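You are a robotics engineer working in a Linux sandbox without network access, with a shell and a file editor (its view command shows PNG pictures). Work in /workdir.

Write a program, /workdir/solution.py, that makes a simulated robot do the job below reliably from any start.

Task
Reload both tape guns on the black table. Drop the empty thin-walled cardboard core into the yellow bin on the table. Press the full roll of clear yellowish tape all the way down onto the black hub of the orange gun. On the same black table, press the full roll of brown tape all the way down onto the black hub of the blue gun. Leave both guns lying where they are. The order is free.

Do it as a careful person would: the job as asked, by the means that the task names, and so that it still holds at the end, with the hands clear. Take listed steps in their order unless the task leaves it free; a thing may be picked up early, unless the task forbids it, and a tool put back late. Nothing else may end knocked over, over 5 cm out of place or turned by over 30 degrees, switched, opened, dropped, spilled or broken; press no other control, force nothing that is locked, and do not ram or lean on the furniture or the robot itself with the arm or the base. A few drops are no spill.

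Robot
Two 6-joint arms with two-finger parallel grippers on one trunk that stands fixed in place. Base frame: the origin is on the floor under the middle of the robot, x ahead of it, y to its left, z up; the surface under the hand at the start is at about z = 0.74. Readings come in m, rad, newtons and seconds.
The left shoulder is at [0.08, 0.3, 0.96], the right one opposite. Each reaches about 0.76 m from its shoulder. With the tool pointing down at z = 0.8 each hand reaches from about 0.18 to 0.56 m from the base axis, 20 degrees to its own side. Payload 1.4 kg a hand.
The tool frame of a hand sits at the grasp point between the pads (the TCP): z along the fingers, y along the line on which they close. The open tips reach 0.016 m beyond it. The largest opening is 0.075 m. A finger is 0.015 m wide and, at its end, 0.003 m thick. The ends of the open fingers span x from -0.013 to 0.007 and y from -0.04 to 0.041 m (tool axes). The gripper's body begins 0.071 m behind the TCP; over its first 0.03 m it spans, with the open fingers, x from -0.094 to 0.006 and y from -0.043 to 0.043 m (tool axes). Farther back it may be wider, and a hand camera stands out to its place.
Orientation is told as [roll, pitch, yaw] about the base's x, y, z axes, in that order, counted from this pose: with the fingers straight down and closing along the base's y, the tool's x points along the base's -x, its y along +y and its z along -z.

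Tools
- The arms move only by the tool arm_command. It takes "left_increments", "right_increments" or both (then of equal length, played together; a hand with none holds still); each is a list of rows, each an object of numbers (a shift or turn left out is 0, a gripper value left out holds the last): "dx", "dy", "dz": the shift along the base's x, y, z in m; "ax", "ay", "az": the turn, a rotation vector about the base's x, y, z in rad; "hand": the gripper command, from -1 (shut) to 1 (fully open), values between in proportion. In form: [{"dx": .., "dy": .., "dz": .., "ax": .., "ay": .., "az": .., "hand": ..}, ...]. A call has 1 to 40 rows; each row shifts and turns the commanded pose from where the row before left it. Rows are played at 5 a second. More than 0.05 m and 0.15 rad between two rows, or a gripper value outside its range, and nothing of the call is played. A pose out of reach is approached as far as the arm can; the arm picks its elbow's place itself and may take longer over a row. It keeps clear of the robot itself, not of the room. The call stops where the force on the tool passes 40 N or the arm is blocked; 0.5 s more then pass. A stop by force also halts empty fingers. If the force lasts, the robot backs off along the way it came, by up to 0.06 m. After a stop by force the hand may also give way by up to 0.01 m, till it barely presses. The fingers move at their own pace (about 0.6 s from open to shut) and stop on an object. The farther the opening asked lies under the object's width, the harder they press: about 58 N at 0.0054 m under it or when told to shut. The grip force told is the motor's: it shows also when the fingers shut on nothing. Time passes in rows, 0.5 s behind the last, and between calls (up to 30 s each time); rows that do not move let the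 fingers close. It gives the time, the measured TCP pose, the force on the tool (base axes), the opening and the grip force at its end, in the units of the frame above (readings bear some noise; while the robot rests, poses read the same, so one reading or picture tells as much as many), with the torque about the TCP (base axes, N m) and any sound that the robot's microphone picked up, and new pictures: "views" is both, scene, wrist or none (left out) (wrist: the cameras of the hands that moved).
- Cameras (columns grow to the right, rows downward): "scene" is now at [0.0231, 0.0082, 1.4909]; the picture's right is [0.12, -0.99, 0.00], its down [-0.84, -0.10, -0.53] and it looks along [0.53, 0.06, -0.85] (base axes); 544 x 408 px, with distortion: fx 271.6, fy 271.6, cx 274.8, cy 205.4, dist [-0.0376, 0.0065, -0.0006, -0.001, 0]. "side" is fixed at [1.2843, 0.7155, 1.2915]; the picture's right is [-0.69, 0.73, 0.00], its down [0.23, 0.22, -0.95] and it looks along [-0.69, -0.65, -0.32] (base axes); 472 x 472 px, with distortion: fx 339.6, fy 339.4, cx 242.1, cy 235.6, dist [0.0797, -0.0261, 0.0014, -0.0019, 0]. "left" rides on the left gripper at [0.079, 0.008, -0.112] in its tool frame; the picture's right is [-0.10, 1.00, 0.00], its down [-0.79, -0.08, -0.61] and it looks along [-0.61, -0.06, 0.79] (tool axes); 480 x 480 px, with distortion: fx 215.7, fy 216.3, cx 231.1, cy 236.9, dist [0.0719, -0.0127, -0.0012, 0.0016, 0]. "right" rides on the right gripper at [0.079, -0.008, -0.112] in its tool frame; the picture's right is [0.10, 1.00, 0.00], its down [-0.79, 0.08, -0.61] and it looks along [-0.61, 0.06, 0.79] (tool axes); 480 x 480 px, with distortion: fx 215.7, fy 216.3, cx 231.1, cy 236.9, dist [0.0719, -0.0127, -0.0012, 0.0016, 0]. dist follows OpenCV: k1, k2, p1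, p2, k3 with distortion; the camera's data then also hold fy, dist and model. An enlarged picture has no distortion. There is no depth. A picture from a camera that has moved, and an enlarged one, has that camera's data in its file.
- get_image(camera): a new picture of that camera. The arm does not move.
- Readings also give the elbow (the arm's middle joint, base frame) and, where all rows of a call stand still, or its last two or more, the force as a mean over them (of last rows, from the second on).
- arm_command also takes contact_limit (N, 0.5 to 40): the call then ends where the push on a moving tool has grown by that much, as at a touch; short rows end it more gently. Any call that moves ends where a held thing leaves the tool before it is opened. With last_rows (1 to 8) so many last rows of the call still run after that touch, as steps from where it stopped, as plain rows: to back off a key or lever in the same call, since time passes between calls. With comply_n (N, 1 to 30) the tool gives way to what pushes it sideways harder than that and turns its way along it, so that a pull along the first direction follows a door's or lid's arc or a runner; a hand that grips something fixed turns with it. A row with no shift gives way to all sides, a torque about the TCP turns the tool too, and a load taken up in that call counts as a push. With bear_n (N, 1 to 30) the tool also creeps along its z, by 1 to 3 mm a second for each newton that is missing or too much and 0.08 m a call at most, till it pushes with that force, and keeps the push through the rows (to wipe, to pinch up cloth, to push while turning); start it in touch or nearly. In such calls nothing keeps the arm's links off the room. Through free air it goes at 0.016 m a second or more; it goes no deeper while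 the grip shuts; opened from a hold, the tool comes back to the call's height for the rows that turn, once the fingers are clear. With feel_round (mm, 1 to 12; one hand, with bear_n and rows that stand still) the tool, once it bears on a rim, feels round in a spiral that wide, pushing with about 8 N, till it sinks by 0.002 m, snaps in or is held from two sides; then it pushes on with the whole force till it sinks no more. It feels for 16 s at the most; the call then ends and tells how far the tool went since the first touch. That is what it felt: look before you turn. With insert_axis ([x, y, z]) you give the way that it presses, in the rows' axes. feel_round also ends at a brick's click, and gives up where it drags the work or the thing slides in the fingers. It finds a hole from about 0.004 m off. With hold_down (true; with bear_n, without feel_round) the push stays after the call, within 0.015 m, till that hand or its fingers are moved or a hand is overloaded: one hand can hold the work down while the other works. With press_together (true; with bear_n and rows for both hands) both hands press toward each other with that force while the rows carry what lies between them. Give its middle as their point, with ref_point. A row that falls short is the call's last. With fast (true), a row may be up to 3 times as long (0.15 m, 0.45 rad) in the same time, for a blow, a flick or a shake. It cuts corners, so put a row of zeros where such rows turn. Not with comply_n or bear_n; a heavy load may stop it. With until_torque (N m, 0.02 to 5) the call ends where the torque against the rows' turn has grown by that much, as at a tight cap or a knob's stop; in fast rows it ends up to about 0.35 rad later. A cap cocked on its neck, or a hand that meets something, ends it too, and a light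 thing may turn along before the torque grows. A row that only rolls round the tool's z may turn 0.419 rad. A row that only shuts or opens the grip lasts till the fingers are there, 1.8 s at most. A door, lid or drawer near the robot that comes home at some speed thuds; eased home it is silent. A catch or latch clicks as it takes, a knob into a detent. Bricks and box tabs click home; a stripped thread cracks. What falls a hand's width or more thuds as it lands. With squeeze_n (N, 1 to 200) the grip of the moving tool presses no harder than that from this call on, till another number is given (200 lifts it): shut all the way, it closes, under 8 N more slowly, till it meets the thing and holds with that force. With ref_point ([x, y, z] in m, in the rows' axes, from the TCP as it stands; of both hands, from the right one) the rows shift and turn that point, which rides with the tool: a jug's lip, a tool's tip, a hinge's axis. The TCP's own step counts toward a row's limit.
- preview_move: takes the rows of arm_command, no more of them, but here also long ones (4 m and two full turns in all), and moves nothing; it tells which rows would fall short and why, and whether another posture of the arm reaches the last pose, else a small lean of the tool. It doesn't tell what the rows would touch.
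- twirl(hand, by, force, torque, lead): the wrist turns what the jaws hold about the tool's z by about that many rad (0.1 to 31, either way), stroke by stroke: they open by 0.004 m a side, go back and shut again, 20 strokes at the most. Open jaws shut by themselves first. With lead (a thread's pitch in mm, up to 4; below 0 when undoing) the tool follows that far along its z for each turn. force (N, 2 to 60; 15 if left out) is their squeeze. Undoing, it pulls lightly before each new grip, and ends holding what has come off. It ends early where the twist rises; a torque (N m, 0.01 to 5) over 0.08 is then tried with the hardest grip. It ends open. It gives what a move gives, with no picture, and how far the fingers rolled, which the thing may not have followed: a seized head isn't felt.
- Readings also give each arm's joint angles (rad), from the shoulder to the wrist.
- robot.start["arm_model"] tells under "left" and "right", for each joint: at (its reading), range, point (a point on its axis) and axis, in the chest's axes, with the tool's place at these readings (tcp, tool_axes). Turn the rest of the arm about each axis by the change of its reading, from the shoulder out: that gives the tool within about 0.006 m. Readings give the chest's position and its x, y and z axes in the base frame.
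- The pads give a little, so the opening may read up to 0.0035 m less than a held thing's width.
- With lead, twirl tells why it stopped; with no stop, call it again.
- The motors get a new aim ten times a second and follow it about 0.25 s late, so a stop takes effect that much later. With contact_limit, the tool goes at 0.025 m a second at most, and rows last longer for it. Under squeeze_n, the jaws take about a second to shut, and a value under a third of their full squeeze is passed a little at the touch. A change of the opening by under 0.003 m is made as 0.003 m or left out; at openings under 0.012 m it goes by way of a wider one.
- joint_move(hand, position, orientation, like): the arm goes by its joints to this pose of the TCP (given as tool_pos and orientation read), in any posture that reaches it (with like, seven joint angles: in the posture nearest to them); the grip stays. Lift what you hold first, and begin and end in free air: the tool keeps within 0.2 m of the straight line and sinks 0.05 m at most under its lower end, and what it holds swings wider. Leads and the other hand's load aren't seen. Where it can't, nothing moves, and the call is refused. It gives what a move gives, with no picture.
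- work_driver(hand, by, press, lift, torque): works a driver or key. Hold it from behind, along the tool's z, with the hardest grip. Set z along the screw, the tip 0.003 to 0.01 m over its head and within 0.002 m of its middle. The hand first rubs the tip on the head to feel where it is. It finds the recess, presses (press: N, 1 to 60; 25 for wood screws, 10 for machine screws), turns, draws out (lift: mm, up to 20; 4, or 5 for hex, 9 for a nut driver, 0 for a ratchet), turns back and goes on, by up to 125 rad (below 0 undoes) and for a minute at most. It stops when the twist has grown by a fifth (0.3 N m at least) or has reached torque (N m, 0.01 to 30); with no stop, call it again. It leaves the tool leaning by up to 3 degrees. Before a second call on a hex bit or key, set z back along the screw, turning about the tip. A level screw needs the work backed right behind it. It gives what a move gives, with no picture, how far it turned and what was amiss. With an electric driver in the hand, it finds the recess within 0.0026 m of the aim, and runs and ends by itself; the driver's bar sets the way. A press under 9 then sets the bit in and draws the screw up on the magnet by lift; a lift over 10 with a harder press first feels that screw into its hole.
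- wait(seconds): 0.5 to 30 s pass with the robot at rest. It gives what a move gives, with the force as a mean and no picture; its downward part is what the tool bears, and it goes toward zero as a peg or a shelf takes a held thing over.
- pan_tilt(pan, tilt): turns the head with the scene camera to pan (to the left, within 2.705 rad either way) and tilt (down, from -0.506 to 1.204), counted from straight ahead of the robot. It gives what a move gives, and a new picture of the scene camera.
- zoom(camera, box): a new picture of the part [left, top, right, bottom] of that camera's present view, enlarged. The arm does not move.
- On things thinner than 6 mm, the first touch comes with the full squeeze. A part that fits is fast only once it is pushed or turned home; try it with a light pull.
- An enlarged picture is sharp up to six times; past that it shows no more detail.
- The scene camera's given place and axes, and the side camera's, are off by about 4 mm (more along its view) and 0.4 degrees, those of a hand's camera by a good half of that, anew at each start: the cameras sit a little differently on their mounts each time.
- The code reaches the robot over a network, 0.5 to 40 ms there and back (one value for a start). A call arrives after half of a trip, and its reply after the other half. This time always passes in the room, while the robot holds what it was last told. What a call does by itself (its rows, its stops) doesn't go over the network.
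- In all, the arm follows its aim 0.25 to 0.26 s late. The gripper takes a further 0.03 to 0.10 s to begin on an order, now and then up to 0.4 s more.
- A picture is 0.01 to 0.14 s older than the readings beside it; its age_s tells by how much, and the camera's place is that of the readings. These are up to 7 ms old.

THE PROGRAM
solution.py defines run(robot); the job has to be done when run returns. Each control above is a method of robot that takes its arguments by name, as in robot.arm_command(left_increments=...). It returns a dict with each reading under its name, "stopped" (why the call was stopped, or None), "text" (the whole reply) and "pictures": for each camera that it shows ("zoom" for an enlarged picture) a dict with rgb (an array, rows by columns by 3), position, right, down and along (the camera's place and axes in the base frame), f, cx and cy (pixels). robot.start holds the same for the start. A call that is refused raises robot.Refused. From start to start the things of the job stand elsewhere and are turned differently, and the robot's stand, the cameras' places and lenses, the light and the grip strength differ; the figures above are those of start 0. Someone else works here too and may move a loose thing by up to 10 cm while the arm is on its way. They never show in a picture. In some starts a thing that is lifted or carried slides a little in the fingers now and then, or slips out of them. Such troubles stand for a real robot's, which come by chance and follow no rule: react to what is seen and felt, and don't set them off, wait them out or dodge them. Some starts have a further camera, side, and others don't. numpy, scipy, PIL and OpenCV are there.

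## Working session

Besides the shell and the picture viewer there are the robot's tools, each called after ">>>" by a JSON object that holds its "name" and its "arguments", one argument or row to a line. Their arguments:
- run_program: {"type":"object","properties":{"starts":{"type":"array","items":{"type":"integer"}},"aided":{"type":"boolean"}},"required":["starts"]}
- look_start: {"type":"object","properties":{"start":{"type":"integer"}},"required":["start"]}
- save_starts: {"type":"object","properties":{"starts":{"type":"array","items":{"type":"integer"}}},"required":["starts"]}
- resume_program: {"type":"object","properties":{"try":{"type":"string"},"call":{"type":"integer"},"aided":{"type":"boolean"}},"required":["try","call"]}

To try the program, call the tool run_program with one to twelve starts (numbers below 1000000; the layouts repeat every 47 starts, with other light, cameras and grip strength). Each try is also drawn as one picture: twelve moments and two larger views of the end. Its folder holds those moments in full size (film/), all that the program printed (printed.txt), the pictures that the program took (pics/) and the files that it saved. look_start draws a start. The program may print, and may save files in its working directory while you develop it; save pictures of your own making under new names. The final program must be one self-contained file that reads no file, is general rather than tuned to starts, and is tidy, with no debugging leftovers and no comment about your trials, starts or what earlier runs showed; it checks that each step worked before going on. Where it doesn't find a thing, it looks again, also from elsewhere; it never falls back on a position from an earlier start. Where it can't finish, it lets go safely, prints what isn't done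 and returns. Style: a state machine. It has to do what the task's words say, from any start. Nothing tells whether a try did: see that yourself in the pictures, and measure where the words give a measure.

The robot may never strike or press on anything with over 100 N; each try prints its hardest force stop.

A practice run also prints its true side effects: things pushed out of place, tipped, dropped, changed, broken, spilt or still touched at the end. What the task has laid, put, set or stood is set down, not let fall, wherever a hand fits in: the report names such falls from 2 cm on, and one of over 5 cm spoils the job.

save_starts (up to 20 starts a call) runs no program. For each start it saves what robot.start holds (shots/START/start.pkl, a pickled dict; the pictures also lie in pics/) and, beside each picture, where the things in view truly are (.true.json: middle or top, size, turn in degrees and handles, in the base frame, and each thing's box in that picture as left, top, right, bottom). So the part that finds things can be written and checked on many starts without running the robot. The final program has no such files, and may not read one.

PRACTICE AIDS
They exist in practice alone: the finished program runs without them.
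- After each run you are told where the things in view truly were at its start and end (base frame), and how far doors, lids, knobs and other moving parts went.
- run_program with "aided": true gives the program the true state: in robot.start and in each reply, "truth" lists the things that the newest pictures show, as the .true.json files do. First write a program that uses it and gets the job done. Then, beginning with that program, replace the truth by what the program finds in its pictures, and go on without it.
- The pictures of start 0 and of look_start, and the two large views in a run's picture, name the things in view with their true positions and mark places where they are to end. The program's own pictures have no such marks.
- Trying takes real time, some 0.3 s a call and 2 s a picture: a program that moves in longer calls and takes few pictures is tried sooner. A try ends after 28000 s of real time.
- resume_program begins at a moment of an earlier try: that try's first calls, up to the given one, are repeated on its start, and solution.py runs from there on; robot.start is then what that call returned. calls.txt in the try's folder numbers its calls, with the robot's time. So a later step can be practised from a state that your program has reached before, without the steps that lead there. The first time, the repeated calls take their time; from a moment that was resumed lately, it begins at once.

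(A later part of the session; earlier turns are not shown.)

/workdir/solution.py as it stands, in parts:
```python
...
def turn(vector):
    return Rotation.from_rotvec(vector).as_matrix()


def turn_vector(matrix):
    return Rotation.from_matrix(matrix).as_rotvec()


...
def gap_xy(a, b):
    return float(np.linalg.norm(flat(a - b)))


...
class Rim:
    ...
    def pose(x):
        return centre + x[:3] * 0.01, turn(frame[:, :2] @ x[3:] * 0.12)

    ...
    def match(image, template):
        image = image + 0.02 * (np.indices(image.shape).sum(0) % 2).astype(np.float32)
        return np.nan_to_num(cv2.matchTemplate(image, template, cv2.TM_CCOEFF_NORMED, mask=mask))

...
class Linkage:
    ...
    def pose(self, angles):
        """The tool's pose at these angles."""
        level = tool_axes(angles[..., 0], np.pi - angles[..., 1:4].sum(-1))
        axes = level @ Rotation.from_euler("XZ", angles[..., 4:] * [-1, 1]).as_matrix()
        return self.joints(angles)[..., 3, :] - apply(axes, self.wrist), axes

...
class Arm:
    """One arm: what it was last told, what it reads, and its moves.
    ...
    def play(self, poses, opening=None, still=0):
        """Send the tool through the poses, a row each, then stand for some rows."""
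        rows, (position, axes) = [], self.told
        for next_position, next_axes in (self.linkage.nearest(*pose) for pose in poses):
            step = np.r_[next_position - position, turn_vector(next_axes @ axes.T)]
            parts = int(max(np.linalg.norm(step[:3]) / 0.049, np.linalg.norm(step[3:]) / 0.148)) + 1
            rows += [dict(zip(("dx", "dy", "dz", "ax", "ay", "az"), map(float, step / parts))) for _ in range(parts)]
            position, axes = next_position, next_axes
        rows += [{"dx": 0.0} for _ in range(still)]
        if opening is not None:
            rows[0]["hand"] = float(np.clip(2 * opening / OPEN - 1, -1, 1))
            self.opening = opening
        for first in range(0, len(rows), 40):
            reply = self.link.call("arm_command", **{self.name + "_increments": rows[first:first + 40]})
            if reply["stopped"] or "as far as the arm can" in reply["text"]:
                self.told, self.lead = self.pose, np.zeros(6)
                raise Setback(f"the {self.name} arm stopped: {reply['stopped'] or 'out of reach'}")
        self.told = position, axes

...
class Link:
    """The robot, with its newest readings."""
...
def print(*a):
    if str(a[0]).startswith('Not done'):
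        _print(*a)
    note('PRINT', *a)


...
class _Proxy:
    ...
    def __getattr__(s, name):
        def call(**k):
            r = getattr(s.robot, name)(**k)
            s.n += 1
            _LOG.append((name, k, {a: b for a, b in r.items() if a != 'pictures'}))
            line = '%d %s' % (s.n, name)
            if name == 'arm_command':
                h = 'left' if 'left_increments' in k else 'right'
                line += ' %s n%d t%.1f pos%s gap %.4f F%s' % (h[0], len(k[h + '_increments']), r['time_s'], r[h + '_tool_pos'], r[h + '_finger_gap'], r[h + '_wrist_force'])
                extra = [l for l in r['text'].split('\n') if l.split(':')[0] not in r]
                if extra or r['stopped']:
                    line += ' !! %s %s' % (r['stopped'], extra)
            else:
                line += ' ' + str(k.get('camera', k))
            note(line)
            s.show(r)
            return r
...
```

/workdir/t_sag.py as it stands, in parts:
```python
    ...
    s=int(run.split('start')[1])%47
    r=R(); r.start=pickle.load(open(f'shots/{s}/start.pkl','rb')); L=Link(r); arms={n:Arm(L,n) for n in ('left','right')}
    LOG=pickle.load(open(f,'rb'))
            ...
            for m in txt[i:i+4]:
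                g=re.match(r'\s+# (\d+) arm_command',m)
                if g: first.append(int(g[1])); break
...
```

```bash
cd /workdir; sed -n 470,520p runs/025_start58/log.txt | cut -c7-400 | grep -v "zoom scene\|cpu"; for s in 1001 108 105 61 9129; do echo == $s; awk '/===== MOUNT brown/{p=1} /===== (SURVEY|STAND)/{p=0} p' runs/025_start$s/log.txt | cut -c9-150 | grep -v cpu | sed 's/arm_command //; s/ yNone//; s/gap 0.0/g/' | paste -sd' ' | sed 's/ \([0-9]\{2,3\} [rl] n\)/\n\1/g' | sed 's/  */ /g' | cut -c1-190; done
```

```text
# 245 pan_tilt {'pan': -0.6, 'tilt': 0.95}
# 249 pan_tilt {'pan': 0.0, 'tilt': 0.7}
# 253 pan_tilt {'pan': 0.0, 'tilt': 1.2}
# world {'core': ([550.2, -714.6, 817.0], np.float64(0.2)), 'clear': ([474.3, -230.9, 819.7], np.float64(0.1)), 'brown': ([671.0, -85.1, 831.1], np.float64(10.9))} {'orange': [475.0, -231.5]} ([0.562, -0.701], 5)
# ===== CHOOSE brown
# PRINT Not done: the brown roll is not pressed home on the blue gun.
== 1001
===== MOUNT brown
128 r n3 t169.5 pos[0.7115, -0.1433, 0.8884] g211 F[-9.0, -1.0, -3.6] TRUE brown [0.695, -0.099, 0.851] t1
129 r n3 t170.6 pos[0.7118, -0.1434, 0.8836] g211 F[-0.2, 0.3, -2.5] TRUE brown [0.696, -0.099, 0.846] t1
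130 r n3 t171.7 pos[0.7106, -0.1443, 0.8761] g211 F[-1.0, -0.8, -2.0] TRUE brown [0.694, -0.1, 0.839] t1 | Bhub [0.693, -0.099, 0.746] tNone y-135.0
131 r n3 t172.8 pos[0.711, -0.1441, 0.874] g211 F[-1.3, 0.6, -0.7] TRUE brown [0.695, -0.099, 0.838] t1
132 r n3 t173.9 pos[0.7133, -0.142, 0.8735] g211 F[0.1, -0.6, -0.5] TRUE brown [0.698, -0.098, 0.837] t1 | Bhub [0.697, -0.097, 0.746] tNone y-137.0
133 r n3 t175.1 pos[0.7137, -0.1426, 0.8729] g211 F[2.1, 1.1, 2.9]
134 r n3 t176.2 pos[0.714, -0.1426, 0.8722] g211 F[-9.9, -2.1, 3.8] TRUE brown [0.699, -0.098, 0.837] t1 | Bhub [0.698, -0.097, 0.746] tNone y-137.0
135 r n3 t177.3 pos[0.7141, -0.1417, 0.8718] g211 F[0.9, 0.3, 3.2] TRUE brown [0.699, -0.098, 0.837] t2 | Bhub [0.699, -0.097, 0.746] tNone y-138.0
136 r n3 t178.4 pos[0.7142, -0.1426, 0.8696] g211 F[-4.5, -0.7, 4.0] TRUE brown [0.699, -0.097, 0.836] t2 | Bhub [0.699, -0.096, 0.746] tNone y-138.0 mount left 44.201 SETBACK the roll jams 
137 r n2 t179.3 pos[0.7142, -0.1418, 0.87] g211 F[-4.5, -1.0, 2.2] TRUE brown [0.699, -0.097, 0.835] t2
138 r n3 t180.4 pos[0.7038, -0.1481, 0.859] g211 F[-6.5, -1.4, -3.2] TRUE brown [0.687, -0.104, 0.823] t3 | Bhub [0.685, -0.104, 0.746] tNone y-131.0
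139 r n6 t182.2 pos[0.704, -0.1517, 0.8762] g211 F[0.0, -0.4, -6.6] TRUE brown [0.686, -0.11, 0.837] t6 | Bhub [0.677, -0.108, 0.758] tNone y-127.0 ===== MOUNT brown
191 r n4 t248.9 pos[0.7266, -0.1657, 0.8997] g211 F[-3.9, 1.5, -1.0] TRUE brown [0.716, -0.118, 0.863] t1 | Bhub [0.681, -0.105, 0.758] tNone y-129.0
192 r n3 t250.0 pos[0.7253, -0.1641, 0.8941] g211 F[-2.0, 1.2, -0.3] TRUE brown [0.714, -0.116, 0.859] t2 | Bhub [0.681, -0.104, 0.755] tNone y-129.0
193 r n3 t251.2 pos[0.7312, -0.1679, 0.8875] g211 F[3.0, 2.4, -0.4] TRUE brown [0.721, -0.12, 0.851] t0 | Bhub [0.699, -0.101, 0.748] tNone y-138.0
194 r n3 t252.4 pos[0.7338, -0.1672, 0.8864] g211 F[4.5, 1.3, 1.3] TRUE brown [0.725, -0.12, 0.851] t1 | Bhub [0.705, -0.101, 0.746] tNone y-140.0
195 r n4 t253.7 pos[0.7334, -0.167, 0.886] g211 F[-0.9, 1.0, -1.1] TRUE Bhub [0.706, -0.101, 0.747] tNone y-140.0
196 r n3 t254.8 pos[0.7329, -0.1668, 0.8857] g211 F[-0.2, 0.4, 0.3]
197 r n3 t255.9 pos[0.732, -0.1663, 0.8853] g211 F[2.0, 0.5, 1.0] TRUE brown [0.725, -0.121, 0.851] t1
198 r n3 t257.0 pos[0.7316, -0.1652, 0.885] g211 F[11.4, 1.6, 1.7] TRUE brown [0.724, -0.121, 0.851] t1 mount left 59.94 SETBACK the roll jams on top of the hub PRINT Setback in MOUNT: the r
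199 r n2 t257.9 pos[0.7305, -0.1656, 0.8853] g211 F[1.5, 0.3, -0.6] TRUE brown [0.723, -0.121, 0.851] t1
200 r n3 t259.1 pos[0.7241, -0.1684, 0.8876] g211 F[4.7, 0.4, -0.7] TRUE brown [0.715, -0.123, 0.852] t2
201 r n5 t260.7 pos[0.7138, -0.1694, 0.8915] g211 F[-2.7, 0.0, -6.8] TRUE brown [0.702, -0.125, 0.854] t7 | Bhub [0.705, -0.101, 0.746] tNone y-140.0 ===== MOUNT brown
247 r n3 t322.6 pos[0.7212, -0.1444, 0.8882] g196 F[-5.3, -0.8, -1.0] TRUE brown [0.704, -0.103, 0.852] t0
248 r n3 t323.7 pos[0.7211, -0.1441, 0.878] g196 F[-2.5, -0.1, -1.2] TRUE brown [0.704, -0.103, 0.842] t1
249 r n3 t324.8 pos[0.7223, -0.1437, 0.8726] g196 F[3.1, 1.2, -0.1] TRUE brown [0.705, -0.102, 0.837] t1 | Bhub [0.703, -0.101, 0.746] tNone y-140.0
250 r n3 t325.9 pos[0.7236, -0.1434, 0.872] g196 F[0.6, 0.6, 0.9] TRUE brown [0.707, -0.101, 0.837] t1 | Bhub [0.706, -0.1, 0.746] tNone y-141.0
251 r n3 t327.0 pos[0.7235, -0.1417, 0.8698] g196 F[-12.6, -1.7, 0.1] TRUE brown [0.707, -0.1, 0.836] t2 | Bhub [0.707, -0.1, 0.746] tNone y-141.0
252 r n3 t328.1 pos[0.7239, -0.1433, 0.8695] g196 F[-4.0, -0.2, 0.8] TRUE brown [0.707, -0.1, 0.835] t2
253 r n3 t329.3 pos[0.7189, -0.147, 0.8435] g196 F[2.9, 0.7, -3.3] TRUE brown [0.701, -0.104, 0.808] t2 | Bhub [0.7, -0.105, 0.746] tNone y-137.0
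254 r n3 t330.4 pos[0.7204, -0.1449, 0.8373] g196 F[0.0, -0.3, 0.3] TRUE brown [0.703, -0.103, 0.802] t1 | Bhub [0.702, -0.103, 0.746] tNone y-139.0
255 r n3 t331.5 pos[0.7205, -0.1438, 0.8263] g196 F[-5.5, -0.9, 0.8] TRUE brown [0.703, -0.103, 0.791] t1 | Bhub [0.702, -0.103, 0.747] tNone y-139.0 mount left 1.543
256 r n2 t332.4 pos[0.7187, -0.1425, 0.824] g196 F[-3.5, -0.5, -1.5] TRUE brown [0.702, -0.103, 0.789] t1 | Bhub [0.701, -0.104, 0.746] tNone y-139.0
257 r n4 t333.7 pos[0.7192, -0.145, 0.824] g337 F[-2.9, -1.1, -0.3] TRUE brown [0.701, -0.1, 0.789] t1 | Bhub [0.7, -0.1, 0.746] tNone y-139.0
258 r n2 t334.6 pos[0.7187, -0.1452, 0.8246] g337 F[2.0, -0.5, -1.8]
259 r n3 t335.7 pos[0.7172, -0.1431, 0.8463] g337 F[2.2, -0.7, -1.8] TRUE brown [0.7, -0.1, 0.782] t0 | Bhub [0.699, -0.1, 0.746] tNone y-139.0
260 r n4 t337.1 pos[0.7184, -0.143, 0.882] g337 F[4.2, 0.6, -1.8]
== 108
===== MOUNT brown
124 r n3 t160.1 pos[0.7033, -0.1466, 0.8976] g207 F[0.2, 1.6, -0.5] TRUE brown [0.695, -0.1, 0.86] t0
125 r n3 t161.2 pos[0.7012, -0.147, 0.8893] g207 F[5.8, 2.3, -1.1] TRUE brown [0.693, -0.101, 0.851] t1
126 r n3 t162.3 pos[0.7009, -0.1465, 0.8779] g207 F[-3.1, -0.7, -1.8] TRUE brown [0.693, -0.101, 0.841] t1 | Bhub [0.692, -0.1, 0.746] tNone y-134.0
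127 r n3 t163.5 pos[0.702, -0.1465, 0.8737] g207 F[-7.5, -1.3, 0.5] TRUE brown [0.694, -0.1, 0.837] t1
128 r n3 t164.6 pos[0.7047, -0.1444, 0.8728] g207 F[-7.9, -1.3, 0.8] TRUE brown [0.698, -0.099, 0.837] t1 | Bhub [0.697, -0.098, 0.746] tNone y-137.0
129 r n3 t165.7 pos[0.7046, -0.1441, 0.8725] g207 F[-6.2, -2.3, 0.4]
130 r n3 t166.8 pos[0.7056, -0.1444, 0.8713] g207 F[-6.5, -1.7, 1.5] TRUE brown [0.699, -0.098, 0.836] t2 | Bhub [0.698, -0.097, 0.746] tNone y-137.0
131 r n3 t167.9 pos[0.7059, -0.1453, 0.8705] g207 F[-3.6, -0.4, 3.1]
132 r n3 t169.0 pos[0.7058, -0.1457, 0.87] g207 F[4.8, 1.1, 4.0] TRUE Bhub [0.698, -0.097, 0.746] tNone y-138.0
133 r n3 t170.2 pos[0.6948, -0.1498, 0.8361] g207 F[-4.7, -1.3, -0.2] TRUE brown [0.686, -0.105, 0.8] t3 | Bhub [0.685, -0.105, 0.747] tNone y-130.0
134 r n3 t171.3 pos[0.6976, -0.1472, 0.8228] g207 F[-3.4, -1.2, 0.3] TRUE brown [0.689, -0.102, 0.786] t2 | Bhub [0.688, -0.102, 0.747] tNone y-133.0 mount left -4.412
135 r n2 t172.2 pos[0.6968, -0.1457, 0.8225] g207 F[4.4, 1.5, -1.1]
136 r n4 t173.7 pos[0.6975, -0.1478, 0.8225] g335 F[2.3, 0.0, 0.4] TRUE brown [0.69, -0.099, 0.783] t0 | Bhub [0.689, -0.099, 0.746] tNone y-134.0
137 r n2 t174.6 pos[0.6974, -0.1481, 0.8231] g335 F[3.7, -0.1, -2.7]
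138 r n3 t175.7 pos[0.693, -0.1493, 0.8324] g335 F[1.5, 0.7, -3.0] TRUE brown [0.684, -0.1, 0.782] t0 | Bhub [0.683, -0.1, 0.746] tNone y-132.0
139 r n5 t177.2 pos[0.6994, -0.1442, 0.8885] g335 F[-1.5, -0.2, -2.8]
== 105
===== MOUNT brown
180 r n3 t248.3 pos[0.7107, -0.144, 0.8891] g189 F[3.7, 1.6, -1.3] TRUE brown [0.693, -0.099, 0.853] t0
181 r n3 t249.5 pos[0.7109, -0.144, 0.8774] g189 F[-1.2, -0.7, -2.4] TRUE brown [0.694, -0.099, 0.841] t0
182 r n3 t250.6 pos[0.7122, -0.1429, 0.8731] g189 F[1.4, 0.3, -0.2] TRUE brown [0.695, -0.098, 0.837] t1 | Bhub [0.694, -0.099, 0.746] tNone y-136.0
183 r n3 t251.8 pos[0.7134, -0.1425, 0.8724] g189 F[3.6, 0.5, 0.7] TRUE brown [0.697, -0.097, 0.837] t2 | Bhub [0.697, -0.097, 0.746] tNone y-137.0
184 r n3 t252.9 pos[0.7137, -0.1427, 0.8714] g189 F[-7.7, -2.4, 0.1]
185 r n3 t254.1 pos[0.7137, -0.1425, 0.8706] g189 F[-8.3, -1.7, 1.2] TRUE brown [0.697, -0.097, 0.836] t2
186 r n3 t255.2 pos[0.7135, -0.1416, 0.8701] g189 F[-6.4, -1.8, 2.8]
187 r n3 t256.4 pos[0.7051, -0.1472, 0.833] g189 F[2.0, 0.4, -3.4] TRUE brown [0.688, -0.104, 0.795] t2 | Bhub [0.687, -0.104, 0.746] tNone y-132.0
188 r n3 t257.5 pos[0.7074, -0.1449, 0.8251] g189 F[-5.8, -1.8, -0.6] TRUE brown [0.691, -0.101, 0.789] t1 | Bhub [0.69, -0.101, 0.746] tNone y-134.0 mount left -0.17
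189 r n2 t258.4 pos[0.7057, -0.1438, 0.822] g189 F[-11.1, -2.4, 0.8] TRUE brown [0.69, -0.102, 0.786] t2 | Bhub [0.689, -0.102, 0.746] tNone y-133.0
190 r n4 t260.8 pos[0.7069, -0.1471, 0.8225] g338 F[-0.8, -0.2, -0.4] TRUE brown [0.689, -0.099, 0.782] t0 | Bhub [0.688, -0.1, 0.746] tNone y-133.0
191 r n2 t261.8 pos[0.7065, -0.1465, 0.8231] g336 F[4.7, 1.5, -2.2]
192 r n3 t262.9 pos[0.7058, -0.1465, 0.8411] g338 F[2.3, 1.1, -1.7]
193 r n4 t264.2 pos[0.7066, -0.1467, 0.8828] g338 F[-5.2, -0.3, -2.4]
== 61
===== MOUNT brown
151 r n3 t208.1 pos[0.7045, -0.1454, 0.8872] g214 F[0.0, 0.8, -1.0] TRUE brown [0.695, -0.1, 0.851] t0
152 r n3 t209.2 pos[0.7027, -0.1443, 0.8774] g214 F[-3.1, -1.2, -1.9] TRUE brown [0.693, -0.101, 0.841] t0 | Bhub [0.693, -0.099, 0.746] tNone y-135.0
153 r n3 t210.3 pos[0.7046, -0.1442, 0.8724] g214 F[-4.6, -0.1, -0.2] TRUE brown [0.694, -0.099, 0.837] t1
154 r n3 t211.4 pos[0.7059, -0.1429, 0.8719] g214 F[-3.6, -0.7, 0.1] TRUE brown [0.697, -0.098, 0.837] t1 | Bhub [0.696, -0.098, 0.746] tNone y-137.0
155 r n3 t212.6 pos[0.706, -0.1437, 0.8623] g214 F[-6.2, -1.6, -1.6] TRUE brown [0.696, -0.098, 0.828] t1 | Bhub [0.696, -0.098, 0.746] tNone y-136.0
156 r n3 t213.7 pos[0.7047, -0.144, 0.8521] g214 F[-0.4, 0.3, -1.5] TRUE brown [0.695, -0.099, 0.817] t1 | Bhub [0.694, -0.099, 0.746] tNone y-135.0
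157 r n3 t214.8 pos[0.7039, -0.1454, 0.8445] g214 F[-6.9, -0.6, 0.1] TRUE brown [0.694, -0.1, 0.81] t1 | Bhub [0.693, -0.1, 0.746] tNone y-135.0
158 r n3 t215.9 pos[0.7032, -0.1448, 0.834] g214 F[-0.8, -0.3, -0.8] TRUE brown [0.693, -0.1, 0.799] t1 | Bhub [0.692, -0.1, 0.746] tNone y-135.0
159 r n3 t217.0 pos[0.7031, -0.1454, 0.8239] g214 F[-2.6, -0.9, -0.2] TRUE brown [0.692, -0.1, 0.788] t1 | Bhub [0.692, -0.101, 0.746] tNone y-134.0 mount left -1.502
160 r n2 t217.9 pos[0.7022, -0.1437, 0.8235] g214 F[-1.8, 0.2, -0.1]
161 r n4 t219.4 pos[0.7028, -0.1459, 0.8237] g337 F[-2.2, -1.0, -0.2] TRUE brown [0.693, -0.098, 0.782] t0 | Bhub [0.692, -0.098, 0.746] tNone y-135.0
162 r n2 t220.4 pos[0.7025, -0.1456, 0.8249] g333 F[5.3, 1.2, -3.7]
163 r n3 t221.5 pos[0.7024, -0.1449, 0.8427] g337 F[6.9, 1.1, -2.3]
164 r n4 t222.8 pos[0.7017, -0.1458, 0.8813] g337 F[0.0, -0.4, -2.2]
== 9129
===== MOUNT brown
207 r n3 t239.7 pos[0.7026, -0.1469, 0.886] g205 F[-7.0, -2.1, -2.8] TRUE brown [0.695, -0.1, 0.852] t0
208 r n3 t240.9 pos[0.7031, -0.1464, 0.8813] g205 F[0.4, 1.0, -1.2] TRUE brown [0.695, -0.1, 0.847] t1
209 r n3 t242.0 pos[0.703, -0.146, 0.871] g205 F[-8.8, -1.4, -0.9] TRUE brown [0.695, -0.099, 0.837] t1 | Bhub [0.693, -0.099, 0.746] tNone y-135.0
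210 r n3 t243.2 pos[0.7061, -0.145, 0.8708] g205 F[1.1, 0.2, -0.4] TRUE brown [0.699, -0.098, 0.837] t1 | Bhub [0.697, -0.097, 0.746] tNone y-137.0
211 r n3 t244.3 pos[0.708, -0.1447, 0.8699] g205 F[0.8, 1.0, 0.3] TRUE brown [0.701, -0.097, 0.837] t2 | Bhub [0.701, -0.096, 0.746] tNone y-139.0
212 r n3 t245.5 pos[0.7082, -0.1445, 0.8686] g205 F[-6.4, -1.0, 0.4] TRUE brown [0.701, -0.097, 0.836] t2
213 r n3 t246.6 pos[0.7078, -0.1439, 0.8678] g205 F[2.4, 0.1, 2.7] TRUE brown [0.702, -0.096, 0.836] t2 | Bhub [0.702, -0.095, 0.746] tNone y-139.0
214 r n3 t247.8 pos[0.6977, -0.1496, 0.8389] g205 F[-4.8, -1.6, -1.1] TRUE brown [0.689, -0.103, 0.805] t2 | Bhub [0.688, -0.104, 0.746] tNone y-132.0
215 r n3 t248.9 pos[0.6997, -0.148, 0.8275] g205 F[-2.2, 0.1, 0.2] TRUE brown [0.691, -0.102, 0.794] t2 | Bhub [0.691, -0.102, 0.747] tNone y-134.0
216 r n2 t250.0 pos[0.7009, -0.1451, 0.819] g205 F[3.3, 1.3, -0.5] TRUE brown [0.694, -0.1, 0.785] t1 | Bhub [0.693, -0.1, 0.747] tNone y-135.0 mount left -4.625
217 r n3 t251.1 pos[0.7016, -0.147, 0.8176] g205 F[-0.5, -0.2, 0.2] TRUE brown [0.694, -0.1, 0.784] t1 | Bhub [0.693, -0.1, 0.746] tNone y-135.0
218 r n4 t252.7 pos[0.7017, -0.1487, 0.8177] g334 F[-2.2, -0.1, 0.5] TRUE brown [0.695, -0.097, 0.784] t0 | Bhub [0.694, -0.097, 0.746] tNone y-136.0
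219 r n2 t253.6 pos[0.7018, -0.1497, 0.8183] g334 F[-1.1, 0.8, -0.3] TRUE brown [0.695, -0.098, 0.784] t0
220 r n3 t254.8 pos[0.6949, -0.1509, 0.819] g334 F[2.6, 1.2, -5.1] TRUE brown [0.688, -0.099, 0.783] t0 | Bhub [0.687, -0.099, 0.746] tNone y-134.0
221 r n5 t256.3 pos[0.7064, -0.1466, 0.8932] g334 F[-1.6, -0.8, -2.3] TRUE brown [0.684, -0.101, 0.782] t0 | Bhub [0.683, -0.1, 0.746] tNone y-132.0
```

```bash
cd /workdir; cat > t_push.py <<'E'
from solution import *
import pickle,sys,glob,re
from builtins import print
np.set_printoptions(suppress=True,linewidth=220,precision=0)
class R: pass
out={'MOUNT':[], 'PRESS':[]}
for f in sorted(sum([glob.glob(f'runs/{p}*/log.pkl') for p in sys.argv[1:]],[])):
    run=f.split('/')[1]
    s=int(run.split('start')[1])%47
    r=R(); r.start=pickle.load(open(f'shots/{s}/start.pkl','rb')); L=Link(r); arms={n:Arm(L,n) for n in ('left','right')}
    LOG=pickle.load(open(f,'rb'))
    st={}; cur=None; c=0
    for l in open(f.replace('.pkl','.txt')):
        if '=====' in l: c+=1; cur=(l.split()[2],c)
        g=re.match(r'\s+# (\d+) arm_command',l)
        if g: st[int(g[1])]=cur
    rec={}
    for i,(name,k,rep) in enumerate(LOG):
        if name!='arm_command': continue
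        n='left' if 'left_increments' in k else 'right'; a=arms[n]
        L.reply=rep; p,Q=a.told
        for row in k[n+'_increments']:
            p=p+[row.get(c,0) for c in ('dx','dy','dz')]; Q=turn([row.get(c,0) for c in ('ax','ay','az')])@Q
        a.told=p,Q
        S=st.get(i+1)
        if 'blocked' in str(rep['stopped']): print('BLOCKED',run,i+1,S,(a.pose[0]-p)*1000,turn_vector(a.pose[1]@Q.T)*1000, rec.get(S))
        if S and S[0] in out: rec.setdefault(S,[]).append((round(gap_xy(a.pose[0],a.linkage.base),2),round((a.pose[0][2]-p[2])*1000),a.push))
        if rep['stopped'] or 'as far as the arm can' in rep['text']: a.told=a.pose
    for S,v in rec.items():
        v=np.array(v); j=v[:,1].argmax(); out[S[0]].append(v[j])
for k,o in out.items():
    o=np.array(o); print(k)
    for lo in np.arange(0.3,0.72,0.05):
        m=(o[:,0]>=lo)&(o[:,0]<lo+0.05)
        if m.any(): print(' reach %.2f n%d lag mean %.0f max %.0f force mean %.1f max %.1f'%(lo+0.025,m.sum(),o[m,1].mean(),o[m,1].max(),o[m,2].mean(),o[m,2].max()))
E
python3 t_push.py 014 015 016 017 018 024 025; sed -n 425,456p runs/025_start9129/log.txt | cut -c7-180 | grep -v "cpu"
```

```text
BLOCKED 025_start9129 272 ('PRESS', 29) [54. 23. 81.] [ 123. -256.  -10.] [(0.62, 5, 0.0), (0.62, 9, 1.2), (0.62, 7, 1.5), (0.62, 9, 1.8), (0.63, 18, 3.2), (0.63, 27, 3.7), (0.63, 37, 5.0), (0.63, 46, 5.0), (0.63, 55, 5.0), (0.63, 65, 7.2)]
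MOUNT
 reach 0.38 n6 lag mean 3 max 9 force mean 3.9 max 8.6
 reach 0.42 n20 lag mean 4 max 11 force mean 3.5 max 6.7
 reach 0.47 n34 lag mean 2 max 28 force mean 2.0 max 9.3
 reach 0.52 n31 lag mean 4 max 42 force mean 2.4 max 11.6
 reach 0.57 n1 lag mean -1 max -1 force mean -0.4 max -0.4
 reach 0.67 n11 lag mean 18 max 44 force mean 2.5 max 4.7
PRESS
 reach 0.38 n10 lag mean 30 max 34 force mean 16.1 max 19.8
 reach 0.42 n28 lag mean 35 max 44 force mean 15.8 max 18.4
 reach 0.47 n38 lag mean 42 max 54 force mean 15.7 max 18.7
 reach 0.52 n14 lag mean 52 max 60 force mean 16.0 max 18.5
 reach 0.62 n8 lag mean 72 max 81 force mean 7.4 max 9.5
# 257 zoom scene
# 258 zoom scene
# 259 zoom scene
# world {'brown': ([685.9, -99.7, 818.7], np.float64(0.0)), 'core': ([547.8, -710.9, 816.0], np.float64(0.3))} {'orange': [478.0, -229.0], 'blue': [687.0, -99.5]} ([0.563, -0
# ===== CHOOSE brown
# ===== PRESS brown
# way 90.855 low 0.0 z 0.971 0.971 0.971 0.94 0.91
# 260 arm_command r n29 t290.0 pos[0.6515, -0.1079, 0.9156] gap 0.0745 F[1.1, 0.7, 0.0]
# 261 get_image right
# bias [-4.7 -0.9 -4.8] [-1.7  0.3  0. ] 0.78
# 262 arm_command r n6 t291.9 pos[0.6491, -0.1038, 0.8694] gap 0.0745 F[-2.9, -1.4, 1.2]
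# 263 get_image right
# bias [-0.1  1.3  0.6] [-1.8  0.4  0. ] 0.803
# 264 arm_command r n4 t293.4 pos[0.6491, -0.1054, 0.8404] gap 0.0745 F[-1.1, -0.8, 1.5]
# 265 arm_command r n3 t294.6 pos[0.6495, -0.1048, 0.8323] gap 0.0745 F[-1.0, -0.1, 1.8]
# 266 arm_command r n3 t295.7 pos[0.6542, -0.1033, 0.8318] gap 0.0745 F[0.9, -0.3, 3.2]
#    TRUE brown [0.684, -0.1, 0.782] t0 yNone
# 267 arm_command r n3 t296.9 pos[0.6557, -0.1032, 0.831] gap 0.0745 F[-4.3, -1.5, 3.7]
# 268 arm_command r n4 t298.2 pos[0.6564, -0.1036, 0.8307] gap 0.0745 F[-1.4, 0.3, 5.0]
# 269 arm_command r n4 t299.6 pos[0.6586, -0.1035, 0.8301] gap 0.0745 F[-3.8, -1.3, 5.0]
# 270 arm_command r n4 t300.9 pos[0.6588, -0.1031, 0.8291] gap 0.0745 F[4.6, 1.1, 5.0]
# 271 arm_command r n3 t302.1 pos[0.6593, -0.0997, 0.8284] gap 0.0745 F[2.0, 0.3, 7.2]
# 272 arm_command r n3 t303.7 pos[0.6666, -0.0989, 0.8344] gap 0.0745 F[1.5, 1.6, 1.5] !! stopped in row 3 (right hand): the arm was blocked (hand on something outside); the 
# SETBACK the right arm stopped: stopped in row 3 (right hand): the arm was blocked (hand on something outside); the commanded pose is now the measured one
# PRINT Setback in PRESS: the right arm stopped: stopped in row 3 (right hand): the arm was blocked (hand on something outside); the commanded pose is now the measured one.
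# ===== RECOVER brown
# 273 arm_command r n2 t304.7 pos[0.6645, -0.0997, 0.8325] gap 0.0745 F[0.8, 0.4, 0.5]
# 274 arm_command r n2 t305.6 pos[0.6618, -0.1015, 0.8316] gap 0.0745 F[1.3, 0.0, -1.9]
# 275 arm_command r n3 t306.8 pos[0.6608, -0.1009, 0.8438] gap 0.0745 F[0.4, 0.0, -2.5]
# 276 arm_command r n5 t308.3 pos[0.6659, -0.0989, 0.8954] gap 0.0745 F[-0.3, 0.4, -1.7]
```

```bash
cd /workdir; sed -n 277,385p runs/025_start1001/log.txt | cut -c7-190 | grep -v "zoom scene\|cpu\|get_image" | awk '/STAND/{c=0} {print}' | sed -n '1,14p;30,90p'; cat src/b_vision.py | sed -n 60,183p
```

```text
# SETBACK the roll jams on top of the hub
# PRINT Setback in MOUNT: the roll jams on top of the hub.
# ===== RECOVER brown
# 137 arm_command r n2 t179.3 pos[0.7142, -0.1418, 0.87] gap 0.0211 F[-4.5, -1.0, 2.2]
#    TRUE brown [0.699, -0.097, 0.835] t2 yNone
# 138 arm_command r n3 t180.4 pos[0.7038, -0.1481, 0.859] gap 0.0211 F[-6.5, -1.4, -3.2]
#    TRUE brown [0.687, -0.104, 0.823] t3 yNone | Bhub [0.685, -0.104, 0.746] tNone y-131.0
# 139 arm_command r n6 t182.2 pos[0.704, -0.1517, 0.8762] gap 0.0211 F[0.0, -0.4, -6.6]
#    TRUE brown [0.686, -0.11, 0.837] t6 yNone | Bhub [0.677, -0.108, 0.758] tNone y-127.0
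# ===== STAND brown
# way 83.209 low 0.0 z 0.932 0.992 1.008 1.008 0.858
# 140 arm_command r n18 t186.5 pos[0.6204, -0.0199, 0.8342] gap 0.0211 F[0.5, 0.6, -1.4]
#    TRUE brown [0.617, 0.022, 0.791] t7 yNone | Bhub [0.676, -0.11, 0.767] tNone y-125.0
# 141 arm_command r n4 t187.8 pos[0.6358, -0.0152, 0.8494] gap 0.0211 F[-4.5, -0.8, -0.8]
# 150 arm_command r n3 t197.9 pos[0.6398, -0.0124, 0.8148] gap 0.0211 F[-3.3, -1.1, 3.5]
# 151 arm_command r n3 t199.0 pos[0.6402, -0.013, 0.8128] gap 0.0207 F[-3.9, -3.0, 5.3]
#    TRUE brown [0.643, 0.032, 0.776] t0 yNone
# 152 arm_command r n3 t200.1 pos[0.6398, -0.0118, 0.8145] gap 0.0207 F[-4.5, -3.9, -0.2]
# 153 arm_command r n4 t201.6 pos[0.6396, -0.0115, 0.8146] gap 0.0440 F[-2.6, -1.3, 0.0]
# 154 arm_command r n2 t202.5 pos[0.6379, -0.0133, 0.8126] gap 0.0440 F[1.9, 0.8, -2.1]
# 155 arm_command r n3 t203.6 pos[0.6384, -0.012, 0.8309] gap 0.0440 F[-0.8, -0.6, -1.6]
# 156 arm_command r n4 t205.1 pos[0.6414, -0.0105, 0.8754] gap 0.0440 F[8.0, 4.8, -1.8]
# ===== SURVEY brown
# way 108.962 low 0.0 z 0.889 0.978 0.978 0.975 0.975
# 157 arm_command r n37 t213.1 pos[0.091, -0.5568, 0.9748] gap 0.0440 F[1.4, -1.9, 1.0]
# 158 pan_tilt {'pan': 0.0, 'tilt': 0.95}
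# world {'brown': ([643.7, 39.0, 812.3], np.float64(0.1)), 'clear': ([470.1, -227.2, 819.4], np.float64(0.1))} {'orange': [470.5, -228.0], 'blue': [715.5, -113.0]} ([0.592, -0.665], 24
# ===== CHOOSE brown
# 163 pan_tilt {'pan': -0.15663776172022068, 'tilt': 0.95}
# errand brown right pitch 60 side 1 yaw 30 cost 4.15 hub None
# ===== APPROACH brown
# way 103.289 low 0.0 z 0.975 0.975 0.978 0.978 0.888
# 165 arm_command r n39 t226.5 pos[0.6625, -0.0033, 0.8996] gap 0.0440 F[0.6, 0.8, 1.2]
# bias [ 0.1 -5.  -1. ] [1.5 1.  0. ] 0.674
# 167 arm_command r n5 t228.4 pos[0.6645, -0.0044, 0.8533] gap 0.0440 F[-1.0, 1.1, 2.7]
# bias [ 0.9 -2.5  0.1] [1.7 1.  0. ] 0.629
# 169 arm_command r n5 t230.3 pos[0.665, -0.0089, 0.8115] gap 0.0440 F[0.6, 0.5, 1.0]
# miss [-0.4 -1.4  1. ] [ -0.   -4.4 -11.2  -6.1   7.7  -4.5]
# ===== GRASP brown
# 170 arm_command r n4 t231.8 pos[0.6654, -0.0084, 0.8114] gap 0.0215 F[-4.1, -1.4, 1.3]
#    TRUE brown [0.642, 0.032, 0.776] t0 yNone
# 171 arm_command r n2 t232.7 pos[0.6652, -0.0089, 0.812] gap 0.0215 F[3.3, 2.2, -1.0]
# 172 arm_command r n3 t233.8 pos[0.6606, -0.0108, 0.8145] gap 0.0215 F[4.9, 2.6, -4.0]
#    TRUE brown [0.636, 0.029, 0.777] t1 yNone
# 173 arm_command r n5 t235.4 pos[0.6494, -0.0167, 0.8247] gap 0.0215 F[2.3, 1.6, -5.6]
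#    TRUE brown [0.622, 0.021, 0.786] t6 yNone
# ===== ALIGN brown
# way 72.433 low 0.0 z 0.877 0.982 0.983 0.983 0.953
# 174 arm_command r n15 t239.0 pos[0.7039, -0.1612, 0.9138] gap 0.0211 F[6.0, 1.7, -2.0]
#    TRUE brown [0.692, -0.119, 0.874] t8 yNone
# new paint blue 0 170
# align [-26.4  -1.6  99.1] [5.8 4.5] 0.781
# 177 arm_command r n4 t240.5 pos[0.7233, -0.1663, 0.9376] gap 0.0211 F[1.1, 0.3, -2.2]
#    TRUE brown [0.714, -0.121, 0.9] t1 yNone
# align [ -0.7  -0.8 124.9] [0.9 0.2] 0.772
# 179 arm_command r n3 t241.7 pos[0.7253, -0.1659, 0.9277] gap 0.0211 F[1.4, 0.2, -1.8]
#    TRUE brown [0.717, -0.12, 0.891] t0 yNone
# align [  2.4   0.1 115.8] [ 0.1 -0. ] 0.79
# 181 arm_command r n3 t243.0 pos[0.72, -0.1653, 0.9006] gap 0.0211 F[1.6, 0.6, -2.1]
#    TRUE brown [0.71, -0.12, 0.864] t1 yNone | Bhub [0.674, -0.109, 0.759] tNone y-125.0
# align [-5.1  0.3 89.2] [ 0.9 -0.2] 0.741
# 183 arm_command r n2 t244.1 pos[0.7222, -0.1645, 0.8992] gap 0.0211 F[-3.5, 0.7, -0.8]
#    TRUE brown [0.712, -0.118, 0.863] t1 yNone | Bhub [0.676, -0.107, 0.758] tNone y-126.0
# align [-3.3  2.4 88.4] [ 0.8 -0.4] 0.732
# 185 arm_command r n2 t245.2 pos[0.7233, -0.1628, 0.8949] gap 0.0211 F[-8.9, -2.2, -1.8]
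#    TRUE brown [0.713, -0.116, 0.859] t2 yNone | Bhub [0.679, -0.105, 0.755] tNone y-128.0
# align [-3.   5.  83.8] [ 1.1 -0.7] 0.741
# 187 arm_command r n2 t246.2 pos[0.7253, -0.1625, 0.8958] gap 0.0211 F[-5.9, 0.3, -2.3]
#    TRUE brown [0.715, -0.115, 0.86] t2 yNone | Bhub [0.681, -0.105, 0.755] tNone y-129.0
# align [-0.9  5.5 84.7] [ 1.  -0.6] 0.759
# 189 arm_command r n3 t247.5 pos[0.7269, -0.1658, 0.9006] gap 0.0211 F[-0.9, 0.8, -3.4]
#    TRUE brown [0.716, -0.118, 0.864] t1 yNone | Bhub [0.681, -0.105, 0.759] tNone y-129.0
    support: float = 1.0

    @property
    def tilt(self):
        return angle_between(self.normal, UP)

    @property
    def foot(self):
        return self.centre - TUBE_HEIGHT * self.normal


def ridge_image(view, sigma):
    """Thin bright lines, relative to their surroundings."""
    wide = blur(view.white, 3 * sigma)
    return np.clip((blur(view.white, sigma) - wide) / (wide + 20), -0.3, 0.3)


def rim_guesses(view, places, normal, sigma, apart, count):
    """Those of a grid of places round which a rim-sized bright circle shows best."""
    ridge = ridge_image(view, sigma)
    circle = (BORE + CARD) / 2 * spokes(normal, 32)
    score = sum(view.sample(ridge, places + offset) for offset in circle) / len(circle)
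    return [places[i] for i in peaks(score, apart, count)]


def crossings(pixels, reach, strength):
    """Where a strength peaks along the normals of a closed curve: whether it does, the pixels, the normals."""
    across = unit((np.roll(pixels, -1, 0) - np.roll(pixels, 1, 0))[:, ::-1] * [1, -1])
    shifts = span(reach, 0.25)
    values, least = strength(pixels[:, None] + across[:, None] * shifts[:, None], across[:, None])
    rows, best = np.arange(len(values)), values.argmax(1)
    seen = (best > 0) & (best < len(shifts) - 1)
    best = np.clip(best, 1, len(shifts) - 2)
    before, top, after = (values[rows, best + i] for i in (-1, 0, 1))
    shift = shifts[best] + 0.125 * (before - after) / np.minimum(before - 2 * top + after, -1e-6)
    return seen & (top > least[rows, best]), pixels + across * shift[:, None], across


def card_band(view, centre, out, reach):
    """Where the cardboard band lies round a supposed rim: brighter than the bore, and unlike what is outside."""
    inner, outer = view.project(centre + BORE * out), view.project(centre + CARD * out)

    def strength(pixels, across):
        width = ((outer - inner)[:, None] * across).sum(-1, keepdims=True)
        half, outward = np.maximum(abs(width) / 2, 1.0), np.sign(width) * across
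        bore, first, last, beyond = (view.colours_at(pixels + offset * outward)
                                     for offset in (-half - 0.9, 0.9 - half, half - 0.9, half + 0.9))
        rise, fall = first.min(-1) - bore.min(-1), last.min(-1) - beyond.min(-1)
        fall = np.maximum(fall, 0.25 * np.linalg.norm(last - beyond, axis=-1) * (half[..., 0] > 1.7))
        return np.sqrt(np.maximum(rise, 0) * fall), 5 + 0.07 * first.min(-1)

    return crossings((inner + outer) / 2, reach, strength)


def colour_edge(view, circle, reach):
    """Where the colour changes most round a supposed circle."""
    def strength(pixels, across):
        a, b = (view.colours_at(pixels + side * across) for side in (-1.2, 1.2))
        return np.linalg.norm(a - b, axis=-1), 8 + 0.04 * np.linalg.norm(a + b, axis=-1)

    return crossings(view.project(circle), reach, strength)


def refine_rim(view, centre, normal, full):
    """Fit a rim's place and tilt; of a full roll, the outer edges of the tape are fitted as well."""
    frame = turn_onto(UP, normal)
    out = spokes(normal, 90)
    near = out @ unit(view.position - centre) > 0.05
    band = (CARD - BORE) / view.pixel_size(centre)
    circles = [((BORE + CARD) / 2 * out, True)]
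    if full:
        circles.append((TAPE_EDGE * out - TAPE_INSET * normal, True))
        circles.append((TAPE_EDGE * out - (TUBE_HEIGHT - TAPE_INSET) * normal, near))
    points = np.concatenate([circle for circle, _ in circles])
    visible = np.concatenate([np.broadcast_to(shown, len(out)) for _, shown in circles])
    state = np.zeros(5)

    def pose(x):
        return centre + x[:3] * 0.01, turn(frame[:, :2] @ x[3:] * 0.12)

    for reach in (max(1.3 * band, 5), max(0.8 * band, 3.5), 3, 2):
        place, tilt = pose(state)
        found = [card_band(view, place, out @ tilt.T, reach)]
        found += [colour_edge(view, place + circle @ tilt.T, reach) for circle, _ in circles[1:]]
        seen, pixels, across = map(np.concatenate, zip(*found))
        seen &= visible
        if seen[:len(out)].sum() < 20:
            return None

        def misses(x):
            place, tilt = pose(x)
            off = (view.project(place + points[seen] @ tilt.T) - pixels[seen]) * across[seen]
            return np.r_[off.sum(1), 0.1 * x[:3], 0.3 * x[3:]]

        fit = least_squares(misses, state, loss="cauchy", f_scale=reach / 6, max_nfev=20)
        state = fit.x
    place, tilt = pose(state)
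    return Rim(place, tilt @ normal, float((abs(fit.fun[:-5]) < 0.6).sum() / visible.sum()))


def find_rim(view, centre, normal=UP, within=0.02, least=0.4, full=False, lean=0.0):
    """The best rim near a supposed one, or None; with lean, tilts that far from the supposed one are tried too."""
    frame = turn_onto(UP, unit(centre - view.position))
    layers = span(within, 0.04 * np.linalg.norm(centre - view.position))
    places = centre + grid(span(within, 0.0015), span(within, 0.0015), layers) @ frame.T
    sigma = max(0.0013 / view.pixel_size(centre), 1.0)
    tilts = [normal]
    if lean:
        tilts += [*unit(normal + 0.5 * lean * spokes(normal, 6)), *unit(normal + lean * spokes(normal, 10))]
    best = None
    for tilt in tilts:
        guesses = rim_guesses(view, places, tilt, sigma, 3, 3)
        guesses += rim_guesses(view, places[:, :, len(layers) // 2], tilt, sigma, 3, 1)
        for guess in guesses:
            rim = refine_rim(view, guess, tilt, full)
            if rim is None or np.linalg.norm(rim.centre - centre) >= 2 * within:
                continue
            if rim.support > 0.7:
                return rim
            if rim.support >= (best.support if best else least):
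                best = rim
        if best and best.support > 0.55:
            break
    return best
```

```bash
cd /workdir; ls runs/025_start58/pics | tail -32 | head -24; cat dev.py | head -60; cat t_rim.py | head -30
```

```text
270_zoom.json
270_zoom.png
271_zoom.json
271_zoom.png
272_zoom.json
272_zoom.png
273_zoom.json
273_zoom.png
274_scene.json
274_scene.png
275_zoom.json
275_zoom.png
276_zoom.json
276_zoom.png
277_zoom.json
277_zoom.png
278_scene.json
278_scene.png
279_zoom.json
279_zoom.png
280_zoom.json
280_zoom.png
281_zoom.json
281_zoom.png
import numpy as np, cv2, json, pickle, glob
from scipy.spatial.transform import Rotation as Rot
from scipy.optimize import least_squares
from scipy.ndimage import map_coordinates, gaussian_filter1d
R0=np.diag([-1.,1,-1])
def rv(v): return Rot.from_rotvec(v).as_matrix()
def loadpic(f):
    f=f[:-4] if f.endswith('.png') else f
    d=json.load(open(f+'.json'))
    for k in ('position','right','down','along','dist'):
        if k in d: d[k]=np.array(d[k],float)
    d['rgb']=cv2.imread(f+'.png')[:,:,::-1].copy()
    return d
def truth(s):
    T={}
    for f in glob.glob(f'/workdir/shots/{s%47}/pics/*.true.json'):
        for t in json.load(open(f))['things']: T[t['name']]=t
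    return T
class Cam:
    def __init__(s,d):
        s.rgb=d['rgb']; s.p=np.array(d['position'],float); s.R=Rot.from_matrix(np.array([d['right'],d['down'],d['along']]).T).as_matrix()
        s.f=np.array([d['f'],d.get('fy',d['f'])]); s.c=np.array([d['cx'],d['cy']]); s.k=np.array(d.get('dist',np.zeros(5)),float)
    def proj(s,P,p=None,R=None):
        q=(np.asarray(P,float)-(s.p if p is None else p))@(s.R if R is None else R)
        x=q[...,0]/q[...,2];y=q[...,1]/q[...,2];r=x*x+y*y;k=s.k
        g=1+r*(k[0]+r*(k[1]+r*k[4]))
        return np.stack([x*g+2*k[2]*x*y+k[3]*(r+2*x*x),y*g+k[2]*(r+2*y*y)+2*k[3]*x*y],-1)*s.f+s.c
def circle(c,r,n=90):
    a=np.arange(n)*2*np.pi/n
    return np.asarray(c)+r*np.stack([np.cos(a),np.sin(a),0*a],1)
from solution import *
from dev import loadpic,truth
import glob,time
np.set_printoptions(suppress=True,linewidth=200)
N={'core':'empty tape core','clear':'clear tape roll','brown':'brown tape stock roll'}
for r in sorted(glob.glob('runs/008_*')):
    T=truth(int(r.split('start')[1]))
    ov=View(loadpic(sorted(glob.glob(r+'/pics/*scene.png'))[-1]))
    t=time.time()
    places=grid(np.arange(0.12,0.95,0.0025),np.arange(-0.8,0.8,0.0025),[0.812])[:,:,0]
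    G=rim_guesses(ov,places,UP,0.7,15,5); t=time.time()-t
    C={k:np.array(T[n]['centre'])+[0,0,0.036] for k,n in N.items()}
    print(r,'%.2fs'%t,[min((round(gap_xy(g,c)*1e3),k) for k,c in C.items()) for g in G])
    z=sorted(glob.glob(r+'/pics/*zoom.png'))
    for i,k in enumerate(N):
        v=View(loadpic(z[i])); t=time.time(); rim=find_rim(v,C[k]); t=time.time()-t
        col=np.median(v.colours(rim.centre+0.049*spokes(UP,36)),0); card=np.median(v.colours(rim.centre+0.040*spokes(UP,36)),0)
        print('  ',k,np.round((rim.centre-C[k])*1e3,1),np.round(np.degrees(rim.normal[:2]),2),'%.2f %.2fs'%(rim.support,t),'along %.1f'%((rim.centre-C[k])@unit(C[k]-v.position)*1e3),col.round(),card.round(),(col/card).round(2))
```

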